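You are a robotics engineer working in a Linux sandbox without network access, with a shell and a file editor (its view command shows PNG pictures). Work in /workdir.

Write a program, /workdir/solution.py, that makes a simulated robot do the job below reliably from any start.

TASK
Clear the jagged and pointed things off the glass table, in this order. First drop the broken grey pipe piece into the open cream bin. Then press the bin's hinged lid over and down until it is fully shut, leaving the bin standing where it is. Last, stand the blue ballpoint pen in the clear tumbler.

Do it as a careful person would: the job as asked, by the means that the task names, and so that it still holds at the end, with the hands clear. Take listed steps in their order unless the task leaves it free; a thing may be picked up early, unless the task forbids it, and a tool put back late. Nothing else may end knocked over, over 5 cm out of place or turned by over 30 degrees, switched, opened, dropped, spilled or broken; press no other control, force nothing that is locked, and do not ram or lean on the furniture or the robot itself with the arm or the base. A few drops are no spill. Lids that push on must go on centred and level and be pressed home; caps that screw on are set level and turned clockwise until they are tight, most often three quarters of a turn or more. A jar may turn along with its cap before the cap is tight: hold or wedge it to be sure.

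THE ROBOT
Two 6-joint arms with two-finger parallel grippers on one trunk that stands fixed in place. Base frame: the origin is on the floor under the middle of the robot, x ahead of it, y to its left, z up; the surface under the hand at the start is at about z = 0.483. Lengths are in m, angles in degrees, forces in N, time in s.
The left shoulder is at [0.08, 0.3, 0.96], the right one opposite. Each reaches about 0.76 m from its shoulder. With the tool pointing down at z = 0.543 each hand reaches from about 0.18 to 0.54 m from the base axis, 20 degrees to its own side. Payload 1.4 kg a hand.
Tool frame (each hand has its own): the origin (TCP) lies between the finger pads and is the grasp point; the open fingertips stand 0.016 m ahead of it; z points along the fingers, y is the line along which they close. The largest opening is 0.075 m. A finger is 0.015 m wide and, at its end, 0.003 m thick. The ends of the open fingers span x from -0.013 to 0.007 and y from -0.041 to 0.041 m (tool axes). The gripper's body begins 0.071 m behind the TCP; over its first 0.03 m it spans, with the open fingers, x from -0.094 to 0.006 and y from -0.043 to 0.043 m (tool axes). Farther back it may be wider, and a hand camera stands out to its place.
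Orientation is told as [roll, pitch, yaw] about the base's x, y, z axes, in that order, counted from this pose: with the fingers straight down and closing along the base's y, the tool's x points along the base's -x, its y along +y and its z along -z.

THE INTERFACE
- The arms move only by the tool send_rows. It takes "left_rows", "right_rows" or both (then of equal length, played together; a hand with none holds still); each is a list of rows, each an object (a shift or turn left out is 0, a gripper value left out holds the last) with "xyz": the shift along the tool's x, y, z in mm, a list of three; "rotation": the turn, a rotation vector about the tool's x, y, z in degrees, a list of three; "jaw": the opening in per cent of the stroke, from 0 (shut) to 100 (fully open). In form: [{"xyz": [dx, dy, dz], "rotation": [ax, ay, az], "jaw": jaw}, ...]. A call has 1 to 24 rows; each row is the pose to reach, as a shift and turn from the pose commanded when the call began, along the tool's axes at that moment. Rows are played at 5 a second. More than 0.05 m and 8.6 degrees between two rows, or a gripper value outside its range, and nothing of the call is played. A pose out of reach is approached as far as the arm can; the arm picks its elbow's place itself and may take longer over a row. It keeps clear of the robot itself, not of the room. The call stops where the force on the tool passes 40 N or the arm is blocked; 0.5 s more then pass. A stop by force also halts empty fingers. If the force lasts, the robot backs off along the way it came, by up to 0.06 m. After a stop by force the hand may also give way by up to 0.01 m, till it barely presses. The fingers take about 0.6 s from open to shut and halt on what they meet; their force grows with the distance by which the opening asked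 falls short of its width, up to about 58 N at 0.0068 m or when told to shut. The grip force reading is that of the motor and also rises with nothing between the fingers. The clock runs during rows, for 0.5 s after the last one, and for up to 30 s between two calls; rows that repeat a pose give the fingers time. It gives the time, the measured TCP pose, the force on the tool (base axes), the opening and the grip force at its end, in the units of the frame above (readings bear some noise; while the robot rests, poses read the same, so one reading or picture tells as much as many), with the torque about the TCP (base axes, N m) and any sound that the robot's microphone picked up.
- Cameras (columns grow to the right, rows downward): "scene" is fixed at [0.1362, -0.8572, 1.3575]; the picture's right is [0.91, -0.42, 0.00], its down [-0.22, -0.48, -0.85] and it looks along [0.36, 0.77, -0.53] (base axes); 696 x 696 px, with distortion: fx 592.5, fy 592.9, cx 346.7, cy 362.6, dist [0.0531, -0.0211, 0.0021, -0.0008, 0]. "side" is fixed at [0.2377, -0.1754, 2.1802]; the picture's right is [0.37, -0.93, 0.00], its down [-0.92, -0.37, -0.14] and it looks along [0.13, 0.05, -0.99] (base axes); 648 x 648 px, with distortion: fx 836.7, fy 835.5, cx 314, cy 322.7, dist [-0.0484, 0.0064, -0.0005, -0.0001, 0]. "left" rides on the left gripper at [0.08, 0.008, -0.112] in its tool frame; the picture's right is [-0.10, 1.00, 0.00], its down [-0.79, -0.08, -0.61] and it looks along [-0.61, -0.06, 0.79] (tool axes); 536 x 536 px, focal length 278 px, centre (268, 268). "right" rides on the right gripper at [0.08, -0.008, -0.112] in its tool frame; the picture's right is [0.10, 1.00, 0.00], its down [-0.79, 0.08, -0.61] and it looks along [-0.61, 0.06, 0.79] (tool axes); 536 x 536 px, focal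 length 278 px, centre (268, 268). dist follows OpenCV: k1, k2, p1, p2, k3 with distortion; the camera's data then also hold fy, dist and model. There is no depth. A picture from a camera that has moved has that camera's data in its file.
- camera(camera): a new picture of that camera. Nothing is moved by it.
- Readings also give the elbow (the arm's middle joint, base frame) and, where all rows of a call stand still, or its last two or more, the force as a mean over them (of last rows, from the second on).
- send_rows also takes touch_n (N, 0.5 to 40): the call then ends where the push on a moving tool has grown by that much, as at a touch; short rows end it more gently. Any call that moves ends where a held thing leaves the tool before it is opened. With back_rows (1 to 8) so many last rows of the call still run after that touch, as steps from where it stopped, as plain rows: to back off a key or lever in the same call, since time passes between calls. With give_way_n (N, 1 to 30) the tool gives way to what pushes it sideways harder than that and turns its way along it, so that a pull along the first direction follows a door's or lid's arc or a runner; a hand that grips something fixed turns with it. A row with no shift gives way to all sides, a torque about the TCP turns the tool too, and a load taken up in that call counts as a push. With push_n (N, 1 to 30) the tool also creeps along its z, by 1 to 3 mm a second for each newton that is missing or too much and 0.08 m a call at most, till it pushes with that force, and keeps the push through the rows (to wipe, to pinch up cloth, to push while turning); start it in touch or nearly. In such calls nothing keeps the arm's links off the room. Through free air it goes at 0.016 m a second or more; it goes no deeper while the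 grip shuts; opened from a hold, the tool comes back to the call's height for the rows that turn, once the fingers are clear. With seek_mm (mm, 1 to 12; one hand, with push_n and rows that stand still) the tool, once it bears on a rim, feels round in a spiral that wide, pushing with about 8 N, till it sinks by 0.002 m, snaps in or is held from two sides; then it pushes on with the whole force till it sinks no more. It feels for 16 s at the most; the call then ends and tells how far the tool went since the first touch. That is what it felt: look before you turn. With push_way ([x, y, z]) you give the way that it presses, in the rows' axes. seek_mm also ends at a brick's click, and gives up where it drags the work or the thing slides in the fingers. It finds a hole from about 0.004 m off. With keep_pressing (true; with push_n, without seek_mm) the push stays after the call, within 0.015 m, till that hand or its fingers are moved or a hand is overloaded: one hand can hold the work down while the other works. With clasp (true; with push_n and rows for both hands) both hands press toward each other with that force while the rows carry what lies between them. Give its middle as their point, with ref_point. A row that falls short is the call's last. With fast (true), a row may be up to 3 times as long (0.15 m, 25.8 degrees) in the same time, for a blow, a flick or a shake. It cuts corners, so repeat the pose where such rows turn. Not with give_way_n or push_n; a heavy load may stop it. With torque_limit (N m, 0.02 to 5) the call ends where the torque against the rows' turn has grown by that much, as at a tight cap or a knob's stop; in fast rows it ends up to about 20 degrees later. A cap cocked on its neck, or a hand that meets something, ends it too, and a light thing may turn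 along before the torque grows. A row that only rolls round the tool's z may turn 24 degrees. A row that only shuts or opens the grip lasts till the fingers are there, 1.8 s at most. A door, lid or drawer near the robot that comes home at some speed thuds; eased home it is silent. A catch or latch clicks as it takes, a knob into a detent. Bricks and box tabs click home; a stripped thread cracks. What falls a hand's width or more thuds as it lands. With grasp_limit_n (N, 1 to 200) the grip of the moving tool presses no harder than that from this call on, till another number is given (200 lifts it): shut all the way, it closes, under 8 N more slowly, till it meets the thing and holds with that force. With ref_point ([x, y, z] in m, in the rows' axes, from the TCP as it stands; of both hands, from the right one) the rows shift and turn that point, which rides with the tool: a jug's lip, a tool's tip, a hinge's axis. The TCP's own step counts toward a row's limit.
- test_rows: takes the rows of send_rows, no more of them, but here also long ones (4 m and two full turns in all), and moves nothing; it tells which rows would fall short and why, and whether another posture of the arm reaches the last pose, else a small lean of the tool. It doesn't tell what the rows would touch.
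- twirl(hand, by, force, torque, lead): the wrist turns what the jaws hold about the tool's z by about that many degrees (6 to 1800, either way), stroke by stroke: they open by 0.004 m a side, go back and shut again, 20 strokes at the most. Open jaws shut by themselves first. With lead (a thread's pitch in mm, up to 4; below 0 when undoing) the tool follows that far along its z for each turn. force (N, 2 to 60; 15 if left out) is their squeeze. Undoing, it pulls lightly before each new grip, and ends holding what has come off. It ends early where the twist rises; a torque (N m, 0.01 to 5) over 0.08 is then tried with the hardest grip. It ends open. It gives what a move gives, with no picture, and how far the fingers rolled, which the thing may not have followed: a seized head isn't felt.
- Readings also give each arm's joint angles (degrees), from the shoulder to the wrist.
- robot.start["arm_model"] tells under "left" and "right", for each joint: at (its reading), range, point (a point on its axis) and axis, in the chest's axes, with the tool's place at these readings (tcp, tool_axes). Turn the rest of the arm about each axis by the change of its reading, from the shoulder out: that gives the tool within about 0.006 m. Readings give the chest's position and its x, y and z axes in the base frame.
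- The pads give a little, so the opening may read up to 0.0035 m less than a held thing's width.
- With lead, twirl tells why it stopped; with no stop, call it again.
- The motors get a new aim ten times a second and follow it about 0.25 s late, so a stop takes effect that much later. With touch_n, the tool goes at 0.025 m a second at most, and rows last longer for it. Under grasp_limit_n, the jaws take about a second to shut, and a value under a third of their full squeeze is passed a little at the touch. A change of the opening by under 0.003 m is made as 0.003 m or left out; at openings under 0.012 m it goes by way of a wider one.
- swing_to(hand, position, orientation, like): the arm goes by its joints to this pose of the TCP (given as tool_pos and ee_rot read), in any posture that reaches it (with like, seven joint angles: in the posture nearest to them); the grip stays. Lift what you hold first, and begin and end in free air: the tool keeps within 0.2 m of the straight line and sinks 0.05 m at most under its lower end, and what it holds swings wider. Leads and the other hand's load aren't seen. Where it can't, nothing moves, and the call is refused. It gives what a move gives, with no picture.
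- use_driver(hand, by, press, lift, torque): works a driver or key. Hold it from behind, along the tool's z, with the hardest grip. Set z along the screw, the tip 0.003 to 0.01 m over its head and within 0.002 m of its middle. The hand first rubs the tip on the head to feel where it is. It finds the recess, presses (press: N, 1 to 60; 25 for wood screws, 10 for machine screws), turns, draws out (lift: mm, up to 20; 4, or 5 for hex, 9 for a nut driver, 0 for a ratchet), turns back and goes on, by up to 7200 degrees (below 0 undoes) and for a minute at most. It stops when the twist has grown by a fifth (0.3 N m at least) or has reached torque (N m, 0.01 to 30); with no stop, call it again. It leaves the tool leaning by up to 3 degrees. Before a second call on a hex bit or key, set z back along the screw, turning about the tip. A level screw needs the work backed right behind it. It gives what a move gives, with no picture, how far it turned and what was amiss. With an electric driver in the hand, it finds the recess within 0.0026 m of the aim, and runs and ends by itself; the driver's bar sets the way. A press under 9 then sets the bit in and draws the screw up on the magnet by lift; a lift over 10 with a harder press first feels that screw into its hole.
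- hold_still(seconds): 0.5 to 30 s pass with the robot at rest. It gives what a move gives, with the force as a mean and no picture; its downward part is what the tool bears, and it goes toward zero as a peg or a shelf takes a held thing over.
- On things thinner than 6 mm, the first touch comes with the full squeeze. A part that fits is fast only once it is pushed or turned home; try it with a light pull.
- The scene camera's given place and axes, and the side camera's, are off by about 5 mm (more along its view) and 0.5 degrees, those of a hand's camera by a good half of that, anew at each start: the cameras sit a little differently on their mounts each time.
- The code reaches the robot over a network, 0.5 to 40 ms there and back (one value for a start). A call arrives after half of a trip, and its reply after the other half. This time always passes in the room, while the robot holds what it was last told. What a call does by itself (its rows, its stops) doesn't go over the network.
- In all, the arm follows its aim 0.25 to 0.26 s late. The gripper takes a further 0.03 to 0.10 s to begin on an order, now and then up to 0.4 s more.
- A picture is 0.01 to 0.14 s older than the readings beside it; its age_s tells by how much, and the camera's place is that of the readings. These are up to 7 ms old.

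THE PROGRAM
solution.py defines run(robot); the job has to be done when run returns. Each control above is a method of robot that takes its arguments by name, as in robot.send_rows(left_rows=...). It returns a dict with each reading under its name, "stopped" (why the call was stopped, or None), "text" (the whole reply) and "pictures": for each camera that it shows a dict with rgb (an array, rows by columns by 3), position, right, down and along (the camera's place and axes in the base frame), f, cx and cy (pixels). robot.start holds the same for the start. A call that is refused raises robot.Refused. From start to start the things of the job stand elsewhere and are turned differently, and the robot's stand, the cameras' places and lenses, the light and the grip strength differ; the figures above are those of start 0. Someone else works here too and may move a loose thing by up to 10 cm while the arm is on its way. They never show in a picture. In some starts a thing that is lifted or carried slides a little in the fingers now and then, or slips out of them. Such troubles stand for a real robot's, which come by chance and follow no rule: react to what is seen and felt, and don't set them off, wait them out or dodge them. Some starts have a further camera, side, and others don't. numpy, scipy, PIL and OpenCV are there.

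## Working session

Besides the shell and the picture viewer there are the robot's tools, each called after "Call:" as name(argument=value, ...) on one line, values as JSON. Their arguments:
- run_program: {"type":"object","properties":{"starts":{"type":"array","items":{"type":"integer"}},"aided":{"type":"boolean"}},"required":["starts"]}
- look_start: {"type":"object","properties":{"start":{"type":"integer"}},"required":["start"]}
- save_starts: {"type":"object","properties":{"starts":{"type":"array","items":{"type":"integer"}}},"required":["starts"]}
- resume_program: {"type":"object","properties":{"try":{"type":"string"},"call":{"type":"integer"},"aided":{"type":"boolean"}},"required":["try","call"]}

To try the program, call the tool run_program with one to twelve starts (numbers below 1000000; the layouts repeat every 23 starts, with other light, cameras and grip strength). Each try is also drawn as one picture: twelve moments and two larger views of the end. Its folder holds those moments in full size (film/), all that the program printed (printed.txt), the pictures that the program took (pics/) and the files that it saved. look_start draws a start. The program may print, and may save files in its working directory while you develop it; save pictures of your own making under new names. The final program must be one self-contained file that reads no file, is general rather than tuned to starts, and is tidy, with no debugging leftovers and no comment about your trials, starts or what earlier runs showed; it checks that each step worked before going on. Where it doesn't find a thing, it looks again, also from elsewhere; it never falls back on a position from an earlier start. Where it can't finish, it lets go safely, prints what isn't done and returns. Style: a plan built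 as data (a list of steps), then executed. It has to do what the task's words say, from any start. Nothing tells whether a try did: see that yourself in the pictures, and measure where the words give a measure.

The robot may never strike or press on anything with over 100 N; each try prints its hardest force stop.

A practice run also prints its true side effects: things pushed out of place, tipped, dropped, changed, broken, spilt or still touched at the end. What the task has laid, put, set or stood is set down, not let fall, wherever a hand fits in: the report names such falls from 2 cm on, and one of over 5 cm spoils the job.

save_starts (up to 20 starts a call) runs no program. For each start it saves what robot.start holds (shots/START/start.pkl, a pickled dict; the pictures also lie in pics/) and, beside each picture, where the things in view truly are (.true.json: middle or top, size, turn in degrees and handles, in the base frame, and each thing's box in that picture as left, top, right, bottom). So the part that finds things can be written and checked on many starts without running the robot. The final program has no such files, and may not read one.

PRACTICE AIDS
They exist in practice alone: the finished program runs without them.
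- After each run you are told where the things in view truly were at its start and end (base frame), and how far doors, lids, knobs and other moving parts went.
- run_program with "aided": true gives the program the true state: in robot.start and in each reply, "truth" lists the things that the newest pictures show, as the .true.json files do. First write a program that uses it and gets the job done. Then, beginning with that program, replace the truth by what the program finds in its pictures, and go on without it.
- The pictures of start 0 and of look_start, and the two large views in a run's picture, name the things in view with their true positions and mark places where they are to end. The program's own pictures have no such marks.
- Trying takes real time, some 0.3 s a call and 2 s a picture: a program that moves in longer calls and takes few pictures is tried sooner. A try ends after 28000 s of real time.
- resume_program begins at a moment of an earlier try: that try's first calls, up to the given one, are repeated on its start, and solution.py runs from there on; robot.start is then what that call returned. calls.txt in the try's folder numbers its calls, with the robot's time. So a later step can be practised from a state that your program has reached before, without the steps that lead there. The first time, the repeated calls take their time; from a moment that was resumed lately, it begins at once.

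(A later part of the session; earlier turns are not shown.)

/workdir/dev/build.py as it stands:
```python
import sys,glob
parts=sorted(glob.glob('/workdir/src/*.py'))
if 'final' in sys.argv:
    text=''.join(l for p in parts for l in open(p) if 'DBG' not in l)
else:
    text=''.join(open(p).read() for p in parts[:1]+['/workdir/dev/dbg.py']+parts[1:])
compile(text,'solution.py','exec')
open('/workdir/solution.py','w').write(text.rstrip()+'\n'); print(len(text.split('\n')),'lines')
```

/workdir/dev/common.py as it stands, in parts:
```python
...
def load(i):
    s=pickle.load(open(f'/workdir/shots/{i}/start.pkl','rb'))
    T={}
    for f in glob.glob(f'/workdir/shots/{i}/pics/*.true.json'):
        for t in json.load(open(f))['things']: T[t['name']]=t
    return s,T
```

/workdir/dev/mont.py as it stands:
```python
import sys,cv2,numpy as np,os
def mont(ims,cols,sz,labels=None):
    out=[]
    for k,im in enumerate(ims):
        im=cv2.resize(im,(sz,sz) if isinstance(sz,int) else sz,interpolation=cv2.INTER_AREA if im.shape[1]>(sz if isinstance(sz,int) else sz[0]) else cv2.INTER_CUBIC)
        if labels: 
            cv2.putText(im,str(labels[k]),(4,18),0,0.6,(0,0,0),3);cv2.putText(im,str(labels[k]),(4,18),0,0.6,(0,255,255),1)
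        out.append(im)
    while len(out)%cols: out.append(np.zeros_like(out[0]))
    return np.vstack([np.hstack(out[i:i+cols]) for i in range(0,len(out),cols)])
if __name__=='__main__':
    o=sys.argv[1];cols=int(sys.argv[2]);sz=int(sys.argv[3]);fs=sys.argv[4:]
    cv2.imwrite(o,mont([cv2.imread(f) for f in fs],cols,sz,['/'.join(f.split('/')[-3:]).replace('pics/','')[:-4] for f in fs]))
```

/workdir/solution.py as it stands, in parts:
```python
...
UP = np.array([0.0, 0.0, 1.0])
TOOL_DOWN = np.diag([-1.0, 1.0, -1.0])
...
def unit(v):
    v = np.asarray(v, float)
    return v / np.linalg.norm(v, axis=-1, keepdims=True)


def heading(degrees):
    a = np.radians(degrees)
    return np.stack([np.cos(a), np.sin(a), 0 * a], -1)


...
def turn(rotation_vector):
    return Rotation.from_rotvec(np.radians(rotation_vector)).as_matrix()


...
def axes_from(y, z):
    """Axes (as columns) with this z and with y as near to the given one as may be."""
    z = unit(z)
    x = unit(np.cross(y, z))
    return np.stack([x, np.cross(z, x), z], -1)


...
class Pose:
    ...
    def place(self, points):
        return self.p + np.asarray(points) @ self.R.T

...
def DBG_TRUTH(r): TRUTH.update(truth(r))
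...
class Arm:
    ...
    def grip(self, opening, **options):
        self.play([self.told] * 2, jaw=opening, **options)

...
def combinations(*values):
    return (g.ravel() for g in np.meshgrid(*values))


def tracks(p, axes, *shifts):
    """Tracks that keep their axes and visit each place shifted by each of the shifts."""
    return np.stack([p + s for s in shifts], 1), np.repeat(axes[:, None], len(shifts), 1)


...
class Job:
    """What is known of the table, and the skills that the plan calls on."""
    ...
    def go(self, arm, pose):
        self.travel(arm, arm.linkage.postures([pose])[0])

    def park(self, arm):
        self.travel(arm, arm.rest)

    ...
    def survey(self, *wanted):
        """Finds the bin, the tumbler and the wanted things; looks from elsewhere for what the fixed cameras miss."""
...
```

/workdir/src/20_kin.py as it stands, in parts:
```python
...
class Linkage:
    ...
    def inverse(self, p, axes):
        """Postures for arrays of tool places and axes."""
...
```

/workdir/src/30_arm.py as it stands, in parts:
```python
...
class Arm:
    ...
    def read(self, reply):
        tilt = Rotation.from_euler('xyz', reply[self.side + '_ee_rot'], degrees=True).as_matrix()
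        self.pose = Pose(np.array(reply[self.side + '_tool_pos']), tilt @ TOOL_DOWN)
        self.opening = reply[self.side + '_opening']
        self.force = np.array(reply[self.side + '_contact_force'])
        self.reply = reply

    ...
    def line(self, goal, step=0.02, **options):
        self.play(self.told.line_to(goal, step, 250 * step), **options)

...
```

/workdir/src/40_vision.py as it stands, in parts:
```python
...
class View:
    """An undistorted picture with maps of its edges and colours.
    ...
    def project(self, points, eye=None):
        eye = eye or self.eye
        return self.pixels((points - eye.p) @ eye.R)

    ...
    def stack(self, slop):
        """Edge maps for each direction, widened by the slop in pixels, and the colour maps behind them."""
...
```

Call:
run_program(starts=[1], aided=true)

```text
start 1: the program crashed; ended at 95 s after 51 calls; force stops 0; side effects: none; picture: runs/009_start1/film.png
truly, at the start (base frame, m): broken pipe piece middle [0.314, -0.198, 0.51], turned 172.0 degrees; bin top [0.55, -0.23, 0.507], turned 180.0 degrees; pedal bin lid middle [0.55, -0.378, 0.957], turned to 94.0 degrees (shut 0.0, open 94.0); ballpoint pen middle [0.311, 0.13, 0.488], turned 172.0 degrees; tumbler top [0.259, 0.038, 0.495], turned 138.0 degrees; mobile phone middle [0.564, 0.383, 0.584], turned 160.0 degrees; pedal bin middle [0.55, -0.23, 0.656], turned 180.0 degrees
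truly, at the end (base frame, m): pedal bin lid middle [0.55, -0.229, 0.846], turned to -0.0 degrees (shut 0.0, open 94.0); ballpoint pen middle [0.373, 0.09, 0.488], turned 170.0 degrees; tumbler top [0.259, 0.038, 0.495], turned 138.0 degrees; tumbler middle [0.259, 0.038, 0.529], turned 138.0 degrees; note sheet middle [0.606, 0.055, 0.484], its own corners [[0.692, 0.139, 0.483], [0.556, 0.165, 0.484], [0.519, -0.028, 0.484], [0.655, -0.054, 0.483]], 100% lying open; note sheet middle [0.607, 0.055, 0.483], its own corners [[0.695, 0.137, 0.483], [0.56, 0.166, 0.483], [0.519, -0.026, 0.483], [0.654, -0.055, 0.483]], 100% lying open; pedal middle [0.55, -0.08, 0.522], turned to -0.0 degrees (shut 0.0, open 6.0); mobile phone middle [0.564, 0.383, 0.584], turned 160.0 degrees; pedal bin middle [0.55, -0.23, 0.656], turned -180.0 degrees; yarn ball middle [0.757, -0.032, 0.514], turned 177.0 degrees; yarn ball middle [0.793, 0.016, 0.524], turned 177.0 degrees
truly, parts that move: pedal bin lid turns from 0 (shut) to 94 (open) degrees: 94 at the start, -0 to 94 on the way, -0 at the end; pedal turns from 0 (shut) to 6 (open) degrees: -0 at the start, -0 to -0 on the way, -0 at the end
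roken', [0.578, -0.206, 0.535], 177.0, 153), ('ballpo', [0.311, 0.13, 0.488], 172.0, 7)]
play right 3 p [ 0.545 -0.15   0.934] err [ 2.2 -0.6 -1. ] [ 0.7 -0.6 -0.2] F [-8.1 -2.8 -2.5] o 0.0 None ([], 70.8)
play right 19 p [ 0.219 -0.487  0.856] err [ 1.8  0.8 -9.3] [ 0.3  0.5 -0. ] F [ 4.1 -3.6 -1.7] o 0.0 None ([], 75.1)
lid [ 1.93  1.96  1.88  1.4   1.08  0.87  0.8   0.63  0.54  0.23  0.1   0.16 -0.28 -0.26 -0.31 -0.23 -0.2  -0.33] -0.0
===== take_pen
find tumbler [0.264 0.035 0.483] ERR [  5.  -3. -12.] yaw -0/138 tilt None
find pen [0.314 0.127 0.488] ERR [ 3. -3. -0.] yaw 171/172 tilt 7
best 0.0582 no hand can get at the pen
grasp left [-0.045  0.     0.013] 0.03 [-0.138  0.021 -0.99 ] [[-27.571  93.282  53.852  40.434  -2.6   -18.85 ]]
play left 2 p [0.216 0.485 0.864] err [-0.9 -2.2 -1.1] [-0.3  0.3 -0.1] F [ 1.4  1.2 -0.9] o 0.0296 None ([], 87.5)
play left 20 p [0.376 0.119 0.605] err [3.8 1.6 5. ] [-0.2 -0.4 -0.3] F [-1.2  0.9  2.1] o 0.0296 None ([], 92.0)
close pen [0.93  0.684 0.418 0.197]
  moved [-8.611  1.644  0.   ] bias [-1.2   -0.269  0.089] [0.03  0.473 0.082] ERR [-6. -2. -0.] yaw 172/172 tilt 7
play left 4 p [0.357 0.122 0.559] err [2.1 2.9 3.8] [-0.1 -0.2 -0.2] F [-4.   2.5  4.1] o 0.0296 None ([], 93.5)
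play left 1 p [0.361 0.12  0.559] err [4.1 1.6 3.2] [-0.1 -0.4 -0.2] F [-1.7  1.3  2.2] o 0.0296 None ([], 94.3)
play left 1 p [0.36 0.12 0.56] err [5.3 0.3 2.6] [-0.2 -0.5 -0.1] F [-0.5  0.4  1.2] o 0.0296 None ([], 95.0)
reach [ 1.5 -1.5 -0.7] [-0.1 -0.1  0.1]
close pen [0.188 0.16  0.154 0.148]
close pen [0.243 0.206 0.2   0.196]
Traceback (most recent call last):
  File "solution.py", line 1338, in run
    step(job)
    ~~~~^^^^^
  File "solution.py", line 1298, in take_pen
    arm, grasp = self.approach(PEN, lambda arm, room, pen: pen_grasp(
                 ~~~~~~~~~~~~~^^^^^^^^^^^^^^^^^^^^^^^^^^^^^^^^^^^^^^^
  File "solution.py", line 1211, in approach
    place = self.look_closely(arm, shape)
  File "solution.py", line 1196, in look_closely
    raise Trouble(f'the {shape.name} is not where it was seen')
<run_path>.Trouble: the pen is not where it was seen
```

```bash
cd /workdir; cut -c1-260 runs/009_start1/printed.txt | head -75; ls runs/009_start1 runs/009_start1/pics | head -70; wc -l src/*
```

```text
===== take_pipe
bin [ 0.549 -0.236  0.483] 88.0 1.6899 ERR [  -1.   -6. -173.] yaw 0/180 tilt 0
find pipe piece [ 0.322 -0.162  0.504] ERR [ 3. -2. -6.] yaw 172/172 tilt 0
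find tumbler [0.264 0.036 0.483] ERR [  5.  -2. -12.] yaw 0/138 tilt None
best 0.0586 no hand can get at the pipe piece
grasp right [0.032 0.068 0.   ] 0.04 [ 0.  0. -1.] [[ 27.613  82.323 103.605  -5.928   0.    -54.789]]
play left 11 p [0.217 0.486 0.864] err [-0. -2. -1.] [-0.2  0.6 -0.2] F [ 2.3  1.8 -0.8] o 0.075 None ([], 11.4)
play right 2 p [ 0.309 -0.302  0.885] err [ 0.  -0.1  0. ] [0. 0. 0.] F [ 0.2  0.2 -1.6] o 0.0399 None ([], 13.0)
play right 24 p [ 0.284 -0.22   0.606] err [3.1 5.  1.5] [ 0.8 -0.6  0.1] F [-0.1  1.9  2.5] o 0.0399 None ([], 18.6)
close pipe piece [0.588 0.588 0.009 0.005]
  moved [-8.736 27.637  0.   ] bias [-4.664  1.442  0.879] [ 0.4    2.879 -0.279] ERR [-6. 26. -6.] yaw 173/172 tilt 0
play right 4 p [ 0.275 -0.204  0.563] err [0.1 0.3 1.2] [0.5 0.3 0.1] F [-0.1 -0.7  3.4] o 0.0399 None ([], 20.1)
play right 1 p [ 0.277 -0.2    0.564] err [0.4 1.2 1.6] [0.3 0.  0.2] F [ 0.  -1.1 -0.4] o 0.0399 None ([], 20.9)
reach [-0.3 -0.   0.4] [-0.2 -0.1  0.1]
close pipe piece [0.543 0.543 0.538 0.538]
  moved [-4.217  4.401  0.   ] bias [-4.186  2.124  0.244] [0.318 2.358 0.029] ERR [-10.  30.  -6.] yaw 174/172 tilt 0
play right 2 p [ 0.276 -0.198  0.544] err [ 2.8 -0.5  2.4] [-0.2 -0.3  0.2] F [0.1 0.3 4.5] o 0.0399 None ([], 22.0)
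play right 1 p [ 0.275 -0.197  0.544] err [ 3.9 -0.6  2.4] [-0.1 -0.3  0.1] F [ 0.5 -1.1  2.2] o 0.0399 None ([], 22.8)
reach [ 1.6 -0.5  0.1] [-0.1 -0.1 -0.1]
close pipe piece [0.521 0.504 0.503 0.497]
  moved [ 0.101 -2.59   0.   ] bias [-3.537  0.182  0.062] [-0.014  1.848 -0.078] ERR [-9. 28. -6.] yaw 174/172 tilt 0
play right 4 p [ 0.272 -0.202  0.511] err [ 2.9 -6.3  9.9] [-2.1 -0.6 -0.5] F [-1.8 -1.3 14.9] o 0.0399 None ([], 24.3)
play right 1 p [ 0.272 -0.203  0.51 ] err [  2.2 -11.9  14.6] [-3.8 -0.4 -1. ] F [-1.4 -3.  19.9] o 0.0398 None ([], 25.1)
play right 1 p [ 0.272 -0.204  0.508] err [  1.7 -18.3  17.8] [-5.6 -0.1 -1.9] F [-1.  -2.8 24.5] o 0.0398 None ([], 25.8)
reach [-0.7 -7.8  4.5] [-2.2  0.3 -0.9]
snap right [('broken', [0.314, -0.198, 0.51], 172.0, 0), ('ballpo', [0.311, 0.13, 0.488], 172.0, 7)]
play right 2 p [ 0.28  -0.194  0.503] err [ 9.4 -8.2 12.4] [-3.  -1.4 -0.1] F [-0.9 -0.9 18.8] o 0.0078 None ([], 27.0)
play right 7 p [ 0.277 -0.194  0.559] err [-2.8 -0.1 -3.5] [0.4 0.6 0.2] F [ 0.7  0.7 -4.6] o 0.006 None ([], 28.9)
snap right [('broken', [0.316, -0.182, 0.563], 175.0, 3), ('ballpo', [0.311, 0.13, 0.488], 172.0, 7)]
===== drop_pipe
best 0.034 the pipe piece cannot be brought over the bin
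play right 24 p [ 0.512 -0.209  0.889] err [-0.3  3.   0.5] [ 0.5 -0.1  0.5] F [-8.  -0.9 -1.5] o 0.006 None ([], 34.6)
snap scene [('broken', [0.543, -0.243, 0.894], 91.0, 12), ('ballpo', [0.311, 0.13, 0.488], 172.0, 7)]
play right 2 p [ 0.514 -0.209  0.89 ] err [1.  2.4 1.3] [ 0.3 -0.3  0.4] F [-1.2  0.8  0.1] o 0.0748 None (['heard: thud'], 36.0)
snap right [('broken', [0.579, -0.207, 0.535], 177.0, 155), ('ballpo', [0.311, 0.13, 0.488], 172.0, 7)]
===== shut_lid
bin [ 0.55  -0.235  0.483] 92.0 1.1826 ERR [   0.   -5. -173.] yaw 0/-180 tilt 0
find tumbler [0.264 0.035 0.483] ERR [  5.  -3. -12.] yaw -0/138 tilt None
best 0.0415 no hand can get at the lid
stroke right 107.0 49.0 [[-34.087  23.612  61.971  65.012  53.362 -48.936]
 [ -2.639  -0.3    99.053  29.114  32.12  -36.516]]
play right 2 p [ 0.513 -0.21   0.889] err [0.9 2.2 1. ] [ 0.2 -0.3  0.4] F [-5.3 -1.6 -0.6] o 0.0 None ([], 39.5)
play right 24 p [ 0.497 -0.457  1.037] err [0.1 1.1 3.7] [-0.5 -0.3 -0.1] F [ 1.9 -1.9  2.8] o 0.0 None ([], 45.3)
play right 24 p [ 0.492 -0.299  1.036] err [ 1.2 -0.7 -3.7] [0.3 0.6 0.1] F [ 5.6 -2.9  2.3] o 0.0 None ([], 50.6)
play right 7 p [ 0.491 -0.255  1.014] err [ 1.8 -1.5 -3. ] [ 0.1  0.4 -0. ] F [ 4.6 -1.8  2.6] o 0.0 None (['heard: thud'], 52.6)
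play right 3 p [ 0.49  -0.297  1.056] err [-1.1  1.6 -0.2] [-0.1 -0.1 -0.3] F [-2.5  2.6 -1.8] o 0.0 None ([], 53.7)
play right 17 p [ 0.222 -0.488  0.866] err [ 4.2 -0.5  0.5] [-0.5 -0.5  0.5] F [-1.4  2.7  0.3] o 0.0 None ([], 57.6)
lid [ 1.93  1.96  1.9   1.4   1.06  0.83  0.81  0.69  0.54  0.23  0.08  0.15 -0.24 -0.26 -0.23 -0.2  -0.22 -0.3 ] -0.0
best 0.0475 no hand can get at the lid
stroke right 16.0 0 [[12.251 37.522 53.194 72.679 -5.202 87.026]
 [14.212 40.27  61.527 61.777 -5.759 87.239]]
play right 2 p [ 0.222 -0.488  0.866] err [ 4.1 -0.3  0.4] [-0.4 -0.6  0.5] F [-0.4  0.8  1. ] o 0.0 None ([], 60.5)
play right 18 p [ 0.542 -0.167  0.935] err [-0.5 -1.4  3.2] [ 0.4 -0.2  0.2] F [-8.8 -3.2 -2.4] o 0.0 None ([], 64.9)
play right 10 p [ 0.545 -0.15   0.891] err [ 2.7 -0.5 15.5] [ 0.8 -0.9 -0.1] F [4.8 0.3 7.3] o 0.0 None ([], 67.5)
play right 8 p [ 0.545 -0.15   0.89 ] err [ 2.8 -0.3 15. ] [ 0.8 -1.  -0.1] F [ 4.7 -0.3  9. ] o 0.0 None ([], 69.6)
snap scene [('broken', [0.578, -0.206, 0.535], 177.0, 153), ('ballpo', [0.311, 0.13, 0.488], 172.0, 7)]
play right 3 p [ 0.545 -0.15   0.934] err [ 2.2 -0.6 -1. ] [ 0.7 -0.6 -0.2] F [-8.1 -2.8 -2.5] o 0.0 None ([], 70.8)
play right 19 p [ 0.219 -0.487  0.856] err [ 1.8  0.8 -9.3] [ 0.3  0.5 -0. ] F [ 4.1 -3.6 -1.7] o 0.0 None ([], 75.1)
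lid [ 1.93  1.96  1.88  1.4   1.08  0.87  0.8   0.63  0.54  0.23  0.1   0.16 -0.28 -0.26 -0.31 -0.23 -0.2  -0.33] -0.0
===== take_pen
find tumbler [0.264 0.035 0.483] ERR [  5.  -3. -12.] yaw -0/138 tilt None
find pen [0.314 0.127 0.488] ERR [ 3. -3. -0.] yaw 171/172 tilt 7
best 0.0582 no hand can get at the pen
grasp left [-0.045  0.     0.013] 0.03 [-0.138  0.021 -0.99 ] [[-27.571  93.282  53.852  40.434  -2.6   -18.85 ]]
play left 2 p [0.216 0.485 0.864] err [-0.9 -2.2 -1.1] [-0.3  0.3 -0.1] F [ 1.4  1.2 -0.9] o 0.0296 None ([], 87.5)
play left 20 p [0.376 0.119 0.605] err [3.8 1.6 5. ] [-0.2 -0.4 -0.3] F [-1.2  0.9  2.1] o 0.0296 None ([], 92.0)
close pen [0.93  0.684 0.418 0.197]
  moved [-8.611  1.644  0.   ] bias [-1.2   -0.269  0.089] [0.03  0.473 0.082] ERR [-6. -2. -0.] yaw 172/172 tilt 7
play left 4 p [0.357 0.122 0.559] err [2.1 2.9 3.8] [-0.1 -0.2 -0.2] F [-4.   2.5  4.1] o 0.0296 None ([], 93.5)
play left 1 p [0.361 0.12  0.559] err [4.1 1.6 3.2] [-0.1 -0.4 -0.2] F [-1.7  1.3  2.2] o 0.0296 None ([], 94.3)
play left 1 p [0.36 0.12 0.56] err [5.3 0.3 2.6] [-0.2 -0.5 -0.1] F [-0.5  0.4  1.2] o 0.0296 None ([], 95.0)
reach [ 1.5 -1.5 -0.7] [-0.1 -0.1  0.1]
close pen [0.188 0.16  0.154 0.148]
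close pen [0.243 0.206 0.2   0.196]
Traceback (most recent call last):
runs/009_start1:
calls.txt
film
film.png
fit01.jpg
fit02.jpg
fit03.jpg
fit04.jpg
pics
printed.txt
solution.py

runs/009_start1/pics:
000_left.json
000_left.png
000_right.json
000_right.png
000_scene.json
000_scene.png
000_side.json
000_side.png
001_scene.json
001_scene.png
002_side.json
002_side.png
008_right.json
008_right.png
011_right.json
011_right.png
014_right.json
014_right.png
019_right.json
019_right.png
022_right.json
022_right.png
025_scene.json
025_scene.png
027_right.json
027_right.png
028_scene.json
028_scene.png
029_side.json
029_side.png
039_scene.json
039_scene.png
040_side.json
040_side.png
046_scene.json
046_scene.png
050_scene.json
050_scene.png
051_side.json
051_side.png
052_scene.json
052_scene.png
053_side.json
053_side.png
057_left.json
057_left.png
062_left.json
062_left.png
  119 src/10_head.py
  205 src/20_kin.py
   92 src/30_arm.py
  227 src/40_vision.py
  194 src/50_shapes.py
   43 src/60_bin.py
  166 src/70_plans.py
  264 src/80_job.py
 1310 total
```

View /workdir/runs/009_start1/film.png

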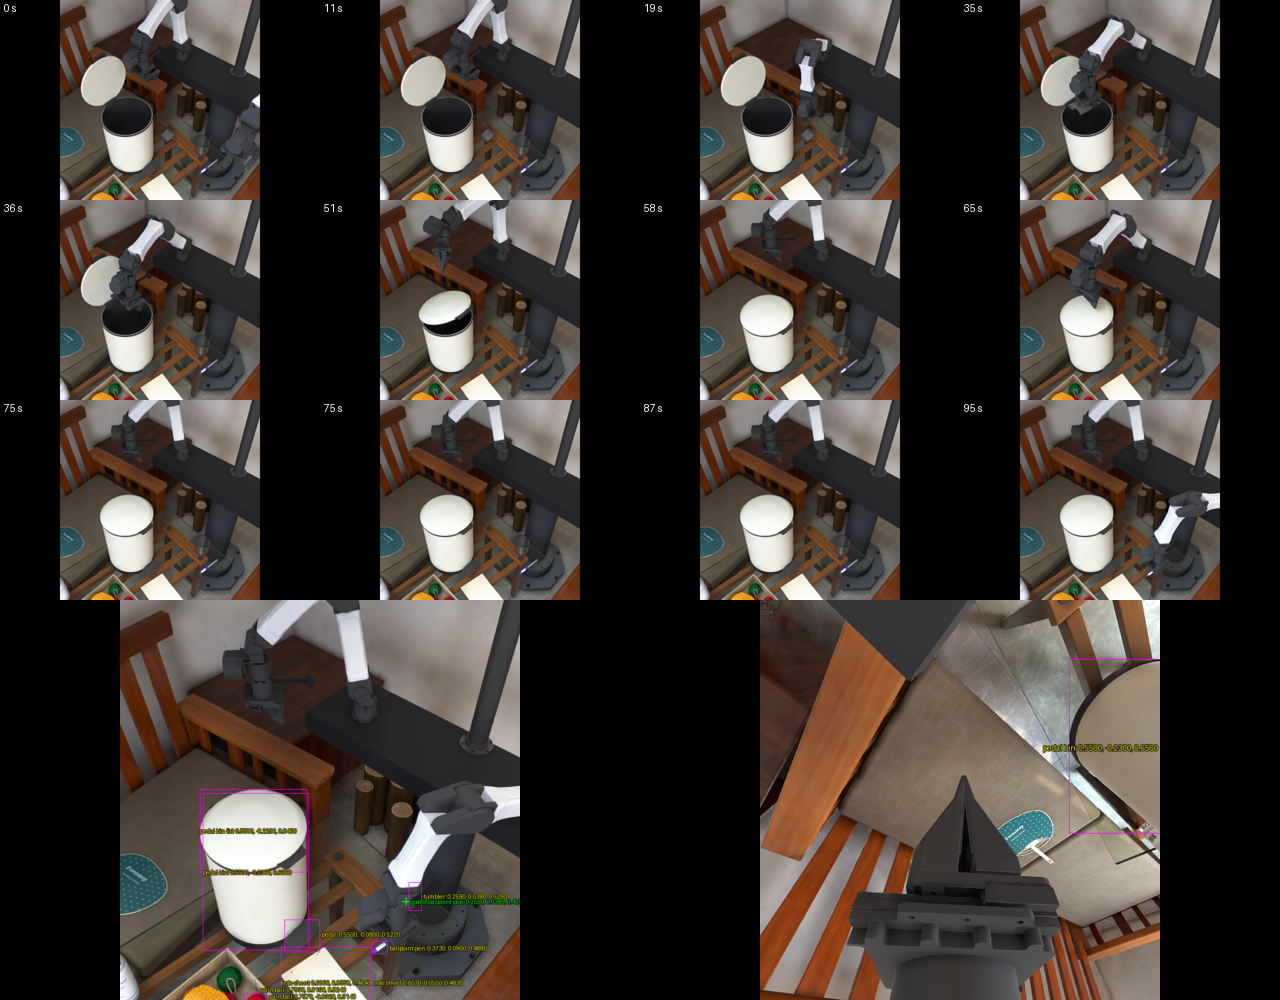

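```bash
cd /workdir; rm -f dev/m?.jpg; r=runs/009_start1; python dev/mont.py dev/m1.jpg 3 450 $r/fit01.jpg $r/fit03.jpg $r/pics/019_right.png $r/pics/022_right.png $r/pics/027_right.png $r/pics/062_left.png
```

```text
(no output)
```

View /workdir/dev/m1.jpg

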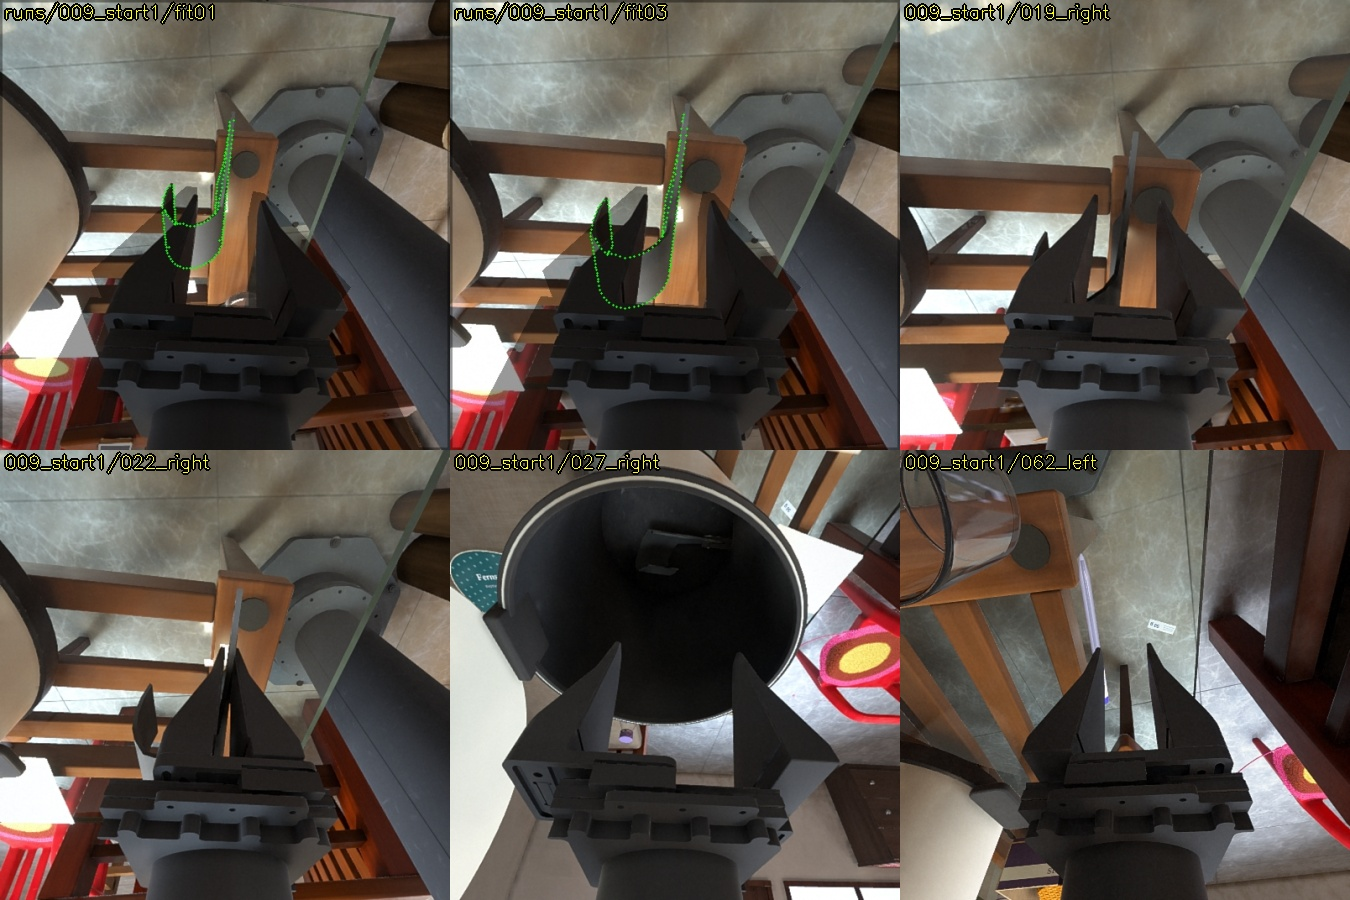

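```bash
cd /workdir; cat > dev/exp_hand.py <<'EOF'

def run(robot):
    DBG_TRUTH(robot.start)
    job = Job(robot); job.survey()
    L, R = job.arms
    job.park(R); R.grip(0.04)
    log = []
    L.grip(0.04)
    for spin in (0, 90):
        pose = Pose(np.array([0.36, 0.12, 0.80]), turn(spin * UP) @ TOOL_DOWN)
        job.go(L, pose)
        for target, dip in ((pose.place([-0.03, 0, -0.03]), 0),):
            room = job.room(R)
            toward, down, back, roll = combinations(np.arange(30, 151, 10.0), np.arange(-20, 41, 10.0), [0.13, 0.17], np.arange(-90, 91, 30))
            z = heading(toward) * np.cos(np.radians(down))[:, None] - np.outer(np.sin(np.radians(down)), UP)
            p = target - z * back[:, None]
            axes = axes_from(np.cross(UP, p - room.linkage.foot), z) @ turn(np.outer(roll, UP))
            eye = p + axes @ R.mount.p
            ease = room.ease(*tracks(p, axes, 0))
            m = np.where(ease > 0.008, unit(target - eye)[:, 1], -1); k = np.argmax(m); print(m[k])
            job.go(R, Pose(p[k], axes[k]))
            log.append((L.pose.p, L.pose.R, robot.camera(camera='right')['pictures']['right']))
            job.park(R)
    pickle.dump(log, open('log.pkl', 'wb'))
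EOF
python dev/build.py; cat dev/exp_hand.py >> solution.py
```

```text
1339 lines
```

Call:
run_program(starts=[5], aided=true)

```text
start 5: the program ran to its end; ended at 66 s after 20 calls; force stops 0; side effects: none; picture: runs/010_start5/film.png
truly, at the start (base frame, m): broken pipe piece middle [0.261, -0.163, 0.51], turned 105.0 degrees; bin top [0.55, -0.28, 0.507], turned 180.0 degrees; pedal bin lid middle [0.55, -0.428, 0.957], turned to 94.0 degrees (shut 0.0, open 94.0); ballpoint pen middle [0.408, -0.016, 0.488], turned -114.0 degrees; tumbler top [0.291, 0.007, 0.495], turned 124.0 degrees; mobile phone middle [0.564, 0.333, 0.584], turned 160.0 degrees; pedal bin middle [0.55, -0.28, 0.656], turned 180.0 degrees; pedal middle [0.55, -0.13, 0.522], turned to -0.0 degrees (shut 0.0, open 6.0)
truly, at the end (base frame, m): broken pipe piece middle [0.261, -0.163, 0.51], turned 105.0 degrees; bin top [0.55, -0.28, 0.507], turned 180.0 degrees; pedal bin lid middle [0.55, -0.428, 0.957], turned to 94.0 degrees (shut 0.0, open 94.0); ballpoint pen middle [0.408, -0.016, 0.488], turned -114.0 degrees; tumbler top [0.291, 0.007, 0.495], turned 124.0 degrees; tumbler middle [0.291, 0.007, 0.529], turned 124.0 degrees; mobile phone middle [0.564, 0.333, 0.584], turned 160.0 degrees; note sheet middle [0.606, 0.005, 0.484], its own corners [[0.692, 0.089, 0.483], [0.556, 0.115, 0.484], [0.519, -0.078, 0.484], [0.655, -0.104, 0.483]], 100% lying open; pedal middle [0.55, -0.13, 0.522], turned to -0.0 degrees (shut 0.0, open 6.0); note sheet middle [0.607, 0.005, 0.483], its own corners [[0.695, 0.087, 0.483], [0.56, 0.116, 0.483], [0.519, -0.076, 0.483], [0.654, -0.105, 0.483]], 100% lying open
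truly, parts that move: pedal bin lid turns from 0 (shut) to 94 (open) degrees: 94 at the start, 94 to 94 on the way, 94 at the end; pedal turns from 0 (shut) to 6 (open) degrees: -0 at the start, -0 to -0 on the way, -0 at the end
bin [ 0.544 -0.285  0.483] 92.0 1.3948 ERR [  -6.   -5. -173.] yaw -0/180 tilt 0
find tumbler [0.291 0.016 0.483] ERR [  0.   9. -12.] yaw 0/124 tilt None
play right 24 p [ 0.483 -0.535  1.135] err [2.4 2.5 0.3] [ 0.3 -0.2  0.2] F [ 5.6 -3.6  4.1] o 0.0749 None ([], 7.8)
play right 14 p [ 0.22  -0.489  0.862] err [ 2.3 -1.2 -3.1] [-0.  -0.3  0.1] F [ 2.8 -1.9  0.3] o 0.0749 None ([], 11.1)
play right 2 p [ 0.219 -0.489  0.862] err [ 1.5 -1.4 -3.5] [ 0.1 -0.3 -0.1] F [ 3.3 -1.3 -0.2] o 0.04 None ([], 12.3)
play left 2 p [0.394 0.297 0.889] err [ 0.  -0.3  0. ] [-0.   0.  -0.1] F [ 0.1 -0.5  0. ] o 0.04 None ([], 13.6)
play left 8 p [0.36  0.118 0.805] err [ 0.4 -2.2  4.6] [-0.7 -0.2 -0.2] F [0.3 1.1 3.4] o 0.04 None ([], 15.8)
0.9980125526848252
play right 24 p [ 0.542 -0.281  1.119] err [-3.5 -2.   5.4] [ 0.2 -0.4 -0.6] F [2.9 0.3 3.7] o 0.04 None ([], 21.7)
play right 21 p [ 0.362 -0.043  0.861] err [0.9 1.7 1.3] [-0.1 -0.3 -0.4] F [ 0.4  1.3 -1.8] o 0.04 None ([], 26.5)
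play right 24 p [ 0.562 -0.29   1.298] err [-2.2  1.5  0.9] [-0.1 -0.1  0.1] F [ 0.8  0.1 -0.3] o 0.04 None ([], 32.5)
play right 24 p [ 0.28  -0.528  0.878] err [ 3.6 -2.4  1.7] [-0.4 -0.4  0.7] F [-1.3  0.7  0.5] o 0.04 None ([], 37.8)
play right 3 p [ 0.221 -0.49   0.864] err [ 3.6 -2.1 -0.8] [-0.  -0.1  0.6] F [ 3.  -4.3  0.3] o 0.04 None ([], 39.0)
play left 15 p [0.359 0.12  0.798] err [-1.   0.1 -2.2] [ 0.2  0.6 -0.6] F [ 0.3 -0.9 -0.4] o 0.04 None ([], 42.5)
0.9965296103978815
play right 24 p [ 0.548 -0.283  1.077] err [-0.1 -1.1  5.1] [ 0.2 -0.6 -0.8] F [-0.2 -0.5  2.1] o 0.04 None ([], 48.4)
play right 18 p [ 0.334 -0.015  0.862] err [ 3.  -0.6  2. ] [ 0.3  0.1 -0.8] F [ 0.5 -0.4  3.1] o 0.04 None ([], 52.5)
play right 24 p [ 0.543 -0.31   1.254] err [  3.5   1.3 -11. ] [-0.2  1.4  0.4] F [-1.4  0.4 -3. ] o 0.04 None ([], 58.4)
play right 24 p [ 0.378 -0.557  0.935] err [ 2.  -1.   4.1] [-0.7 -0.6  0.6] F [-1.2  1.2  1. ] o 0.04 None ([], 63.7)
play right 7 p [ 0.221 -0.486  0.869] err [3.2 1.3 3.4] [-0.2 -0.4  0.3] F [ 1.2  0.3 -1.5] o 0.04 None ([], 65.7)
```

```bash
cd /workdir; cat > /tmp/t9.py <<'EOF'
exec(open('/workdir/dev/vt.py').read())
log=pickle.load(open('runs/010_start5/log.pkl','rb'))
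ims=[]
for n,(p,R,pic) in enumerate(log):
    v=View(pic,(0,0)); P=Pose(p,R)
    # rectify onto the tool's plane facing the camera
    k=5000; 
    a,z=np.meshgrid(np.arange(-0.11,0.03,1/k) if n==0 else np.arange(-0.07,0.07,1/k),np.arange(-0.10,0.04,1/k))
    e=P.inverse().place(v.eye.p); print(e)
    pts=np.stack([a,np.full_like(a,0.02*np.sign(e[1])),z],-1) if n==0 else np.stack([np.full_like(a,0.0),a,z],-1)
    u=v.project(P.place(pts)).astype('f')
    im=cv2.remap(v.rgb[...,::-1],u[...,0],u[...,1],cv2.INTER_CUBIC)
    im=(255*np.clip(im/200,0,1)**0.5).astype('u1').copy()
    for g in range(0,700,50):
        cv2.line(im,(g,0),(g,700),(0,255,255),1) if g%100==0 else None; cv2.line(im,(0,g),(700,g),(0,255,255),1) if g%100==0 else None
    ims.append(im[:700,:700])
cv2.imwrite('dev/m1.jpg',np.hstack(ims))
EOF
rm -f dev/m?.jpg; python /tmp/t9.py
```

```text
[-0.047 -0.289 -0.029]
[ 0.262  0.008 -0.014]
```

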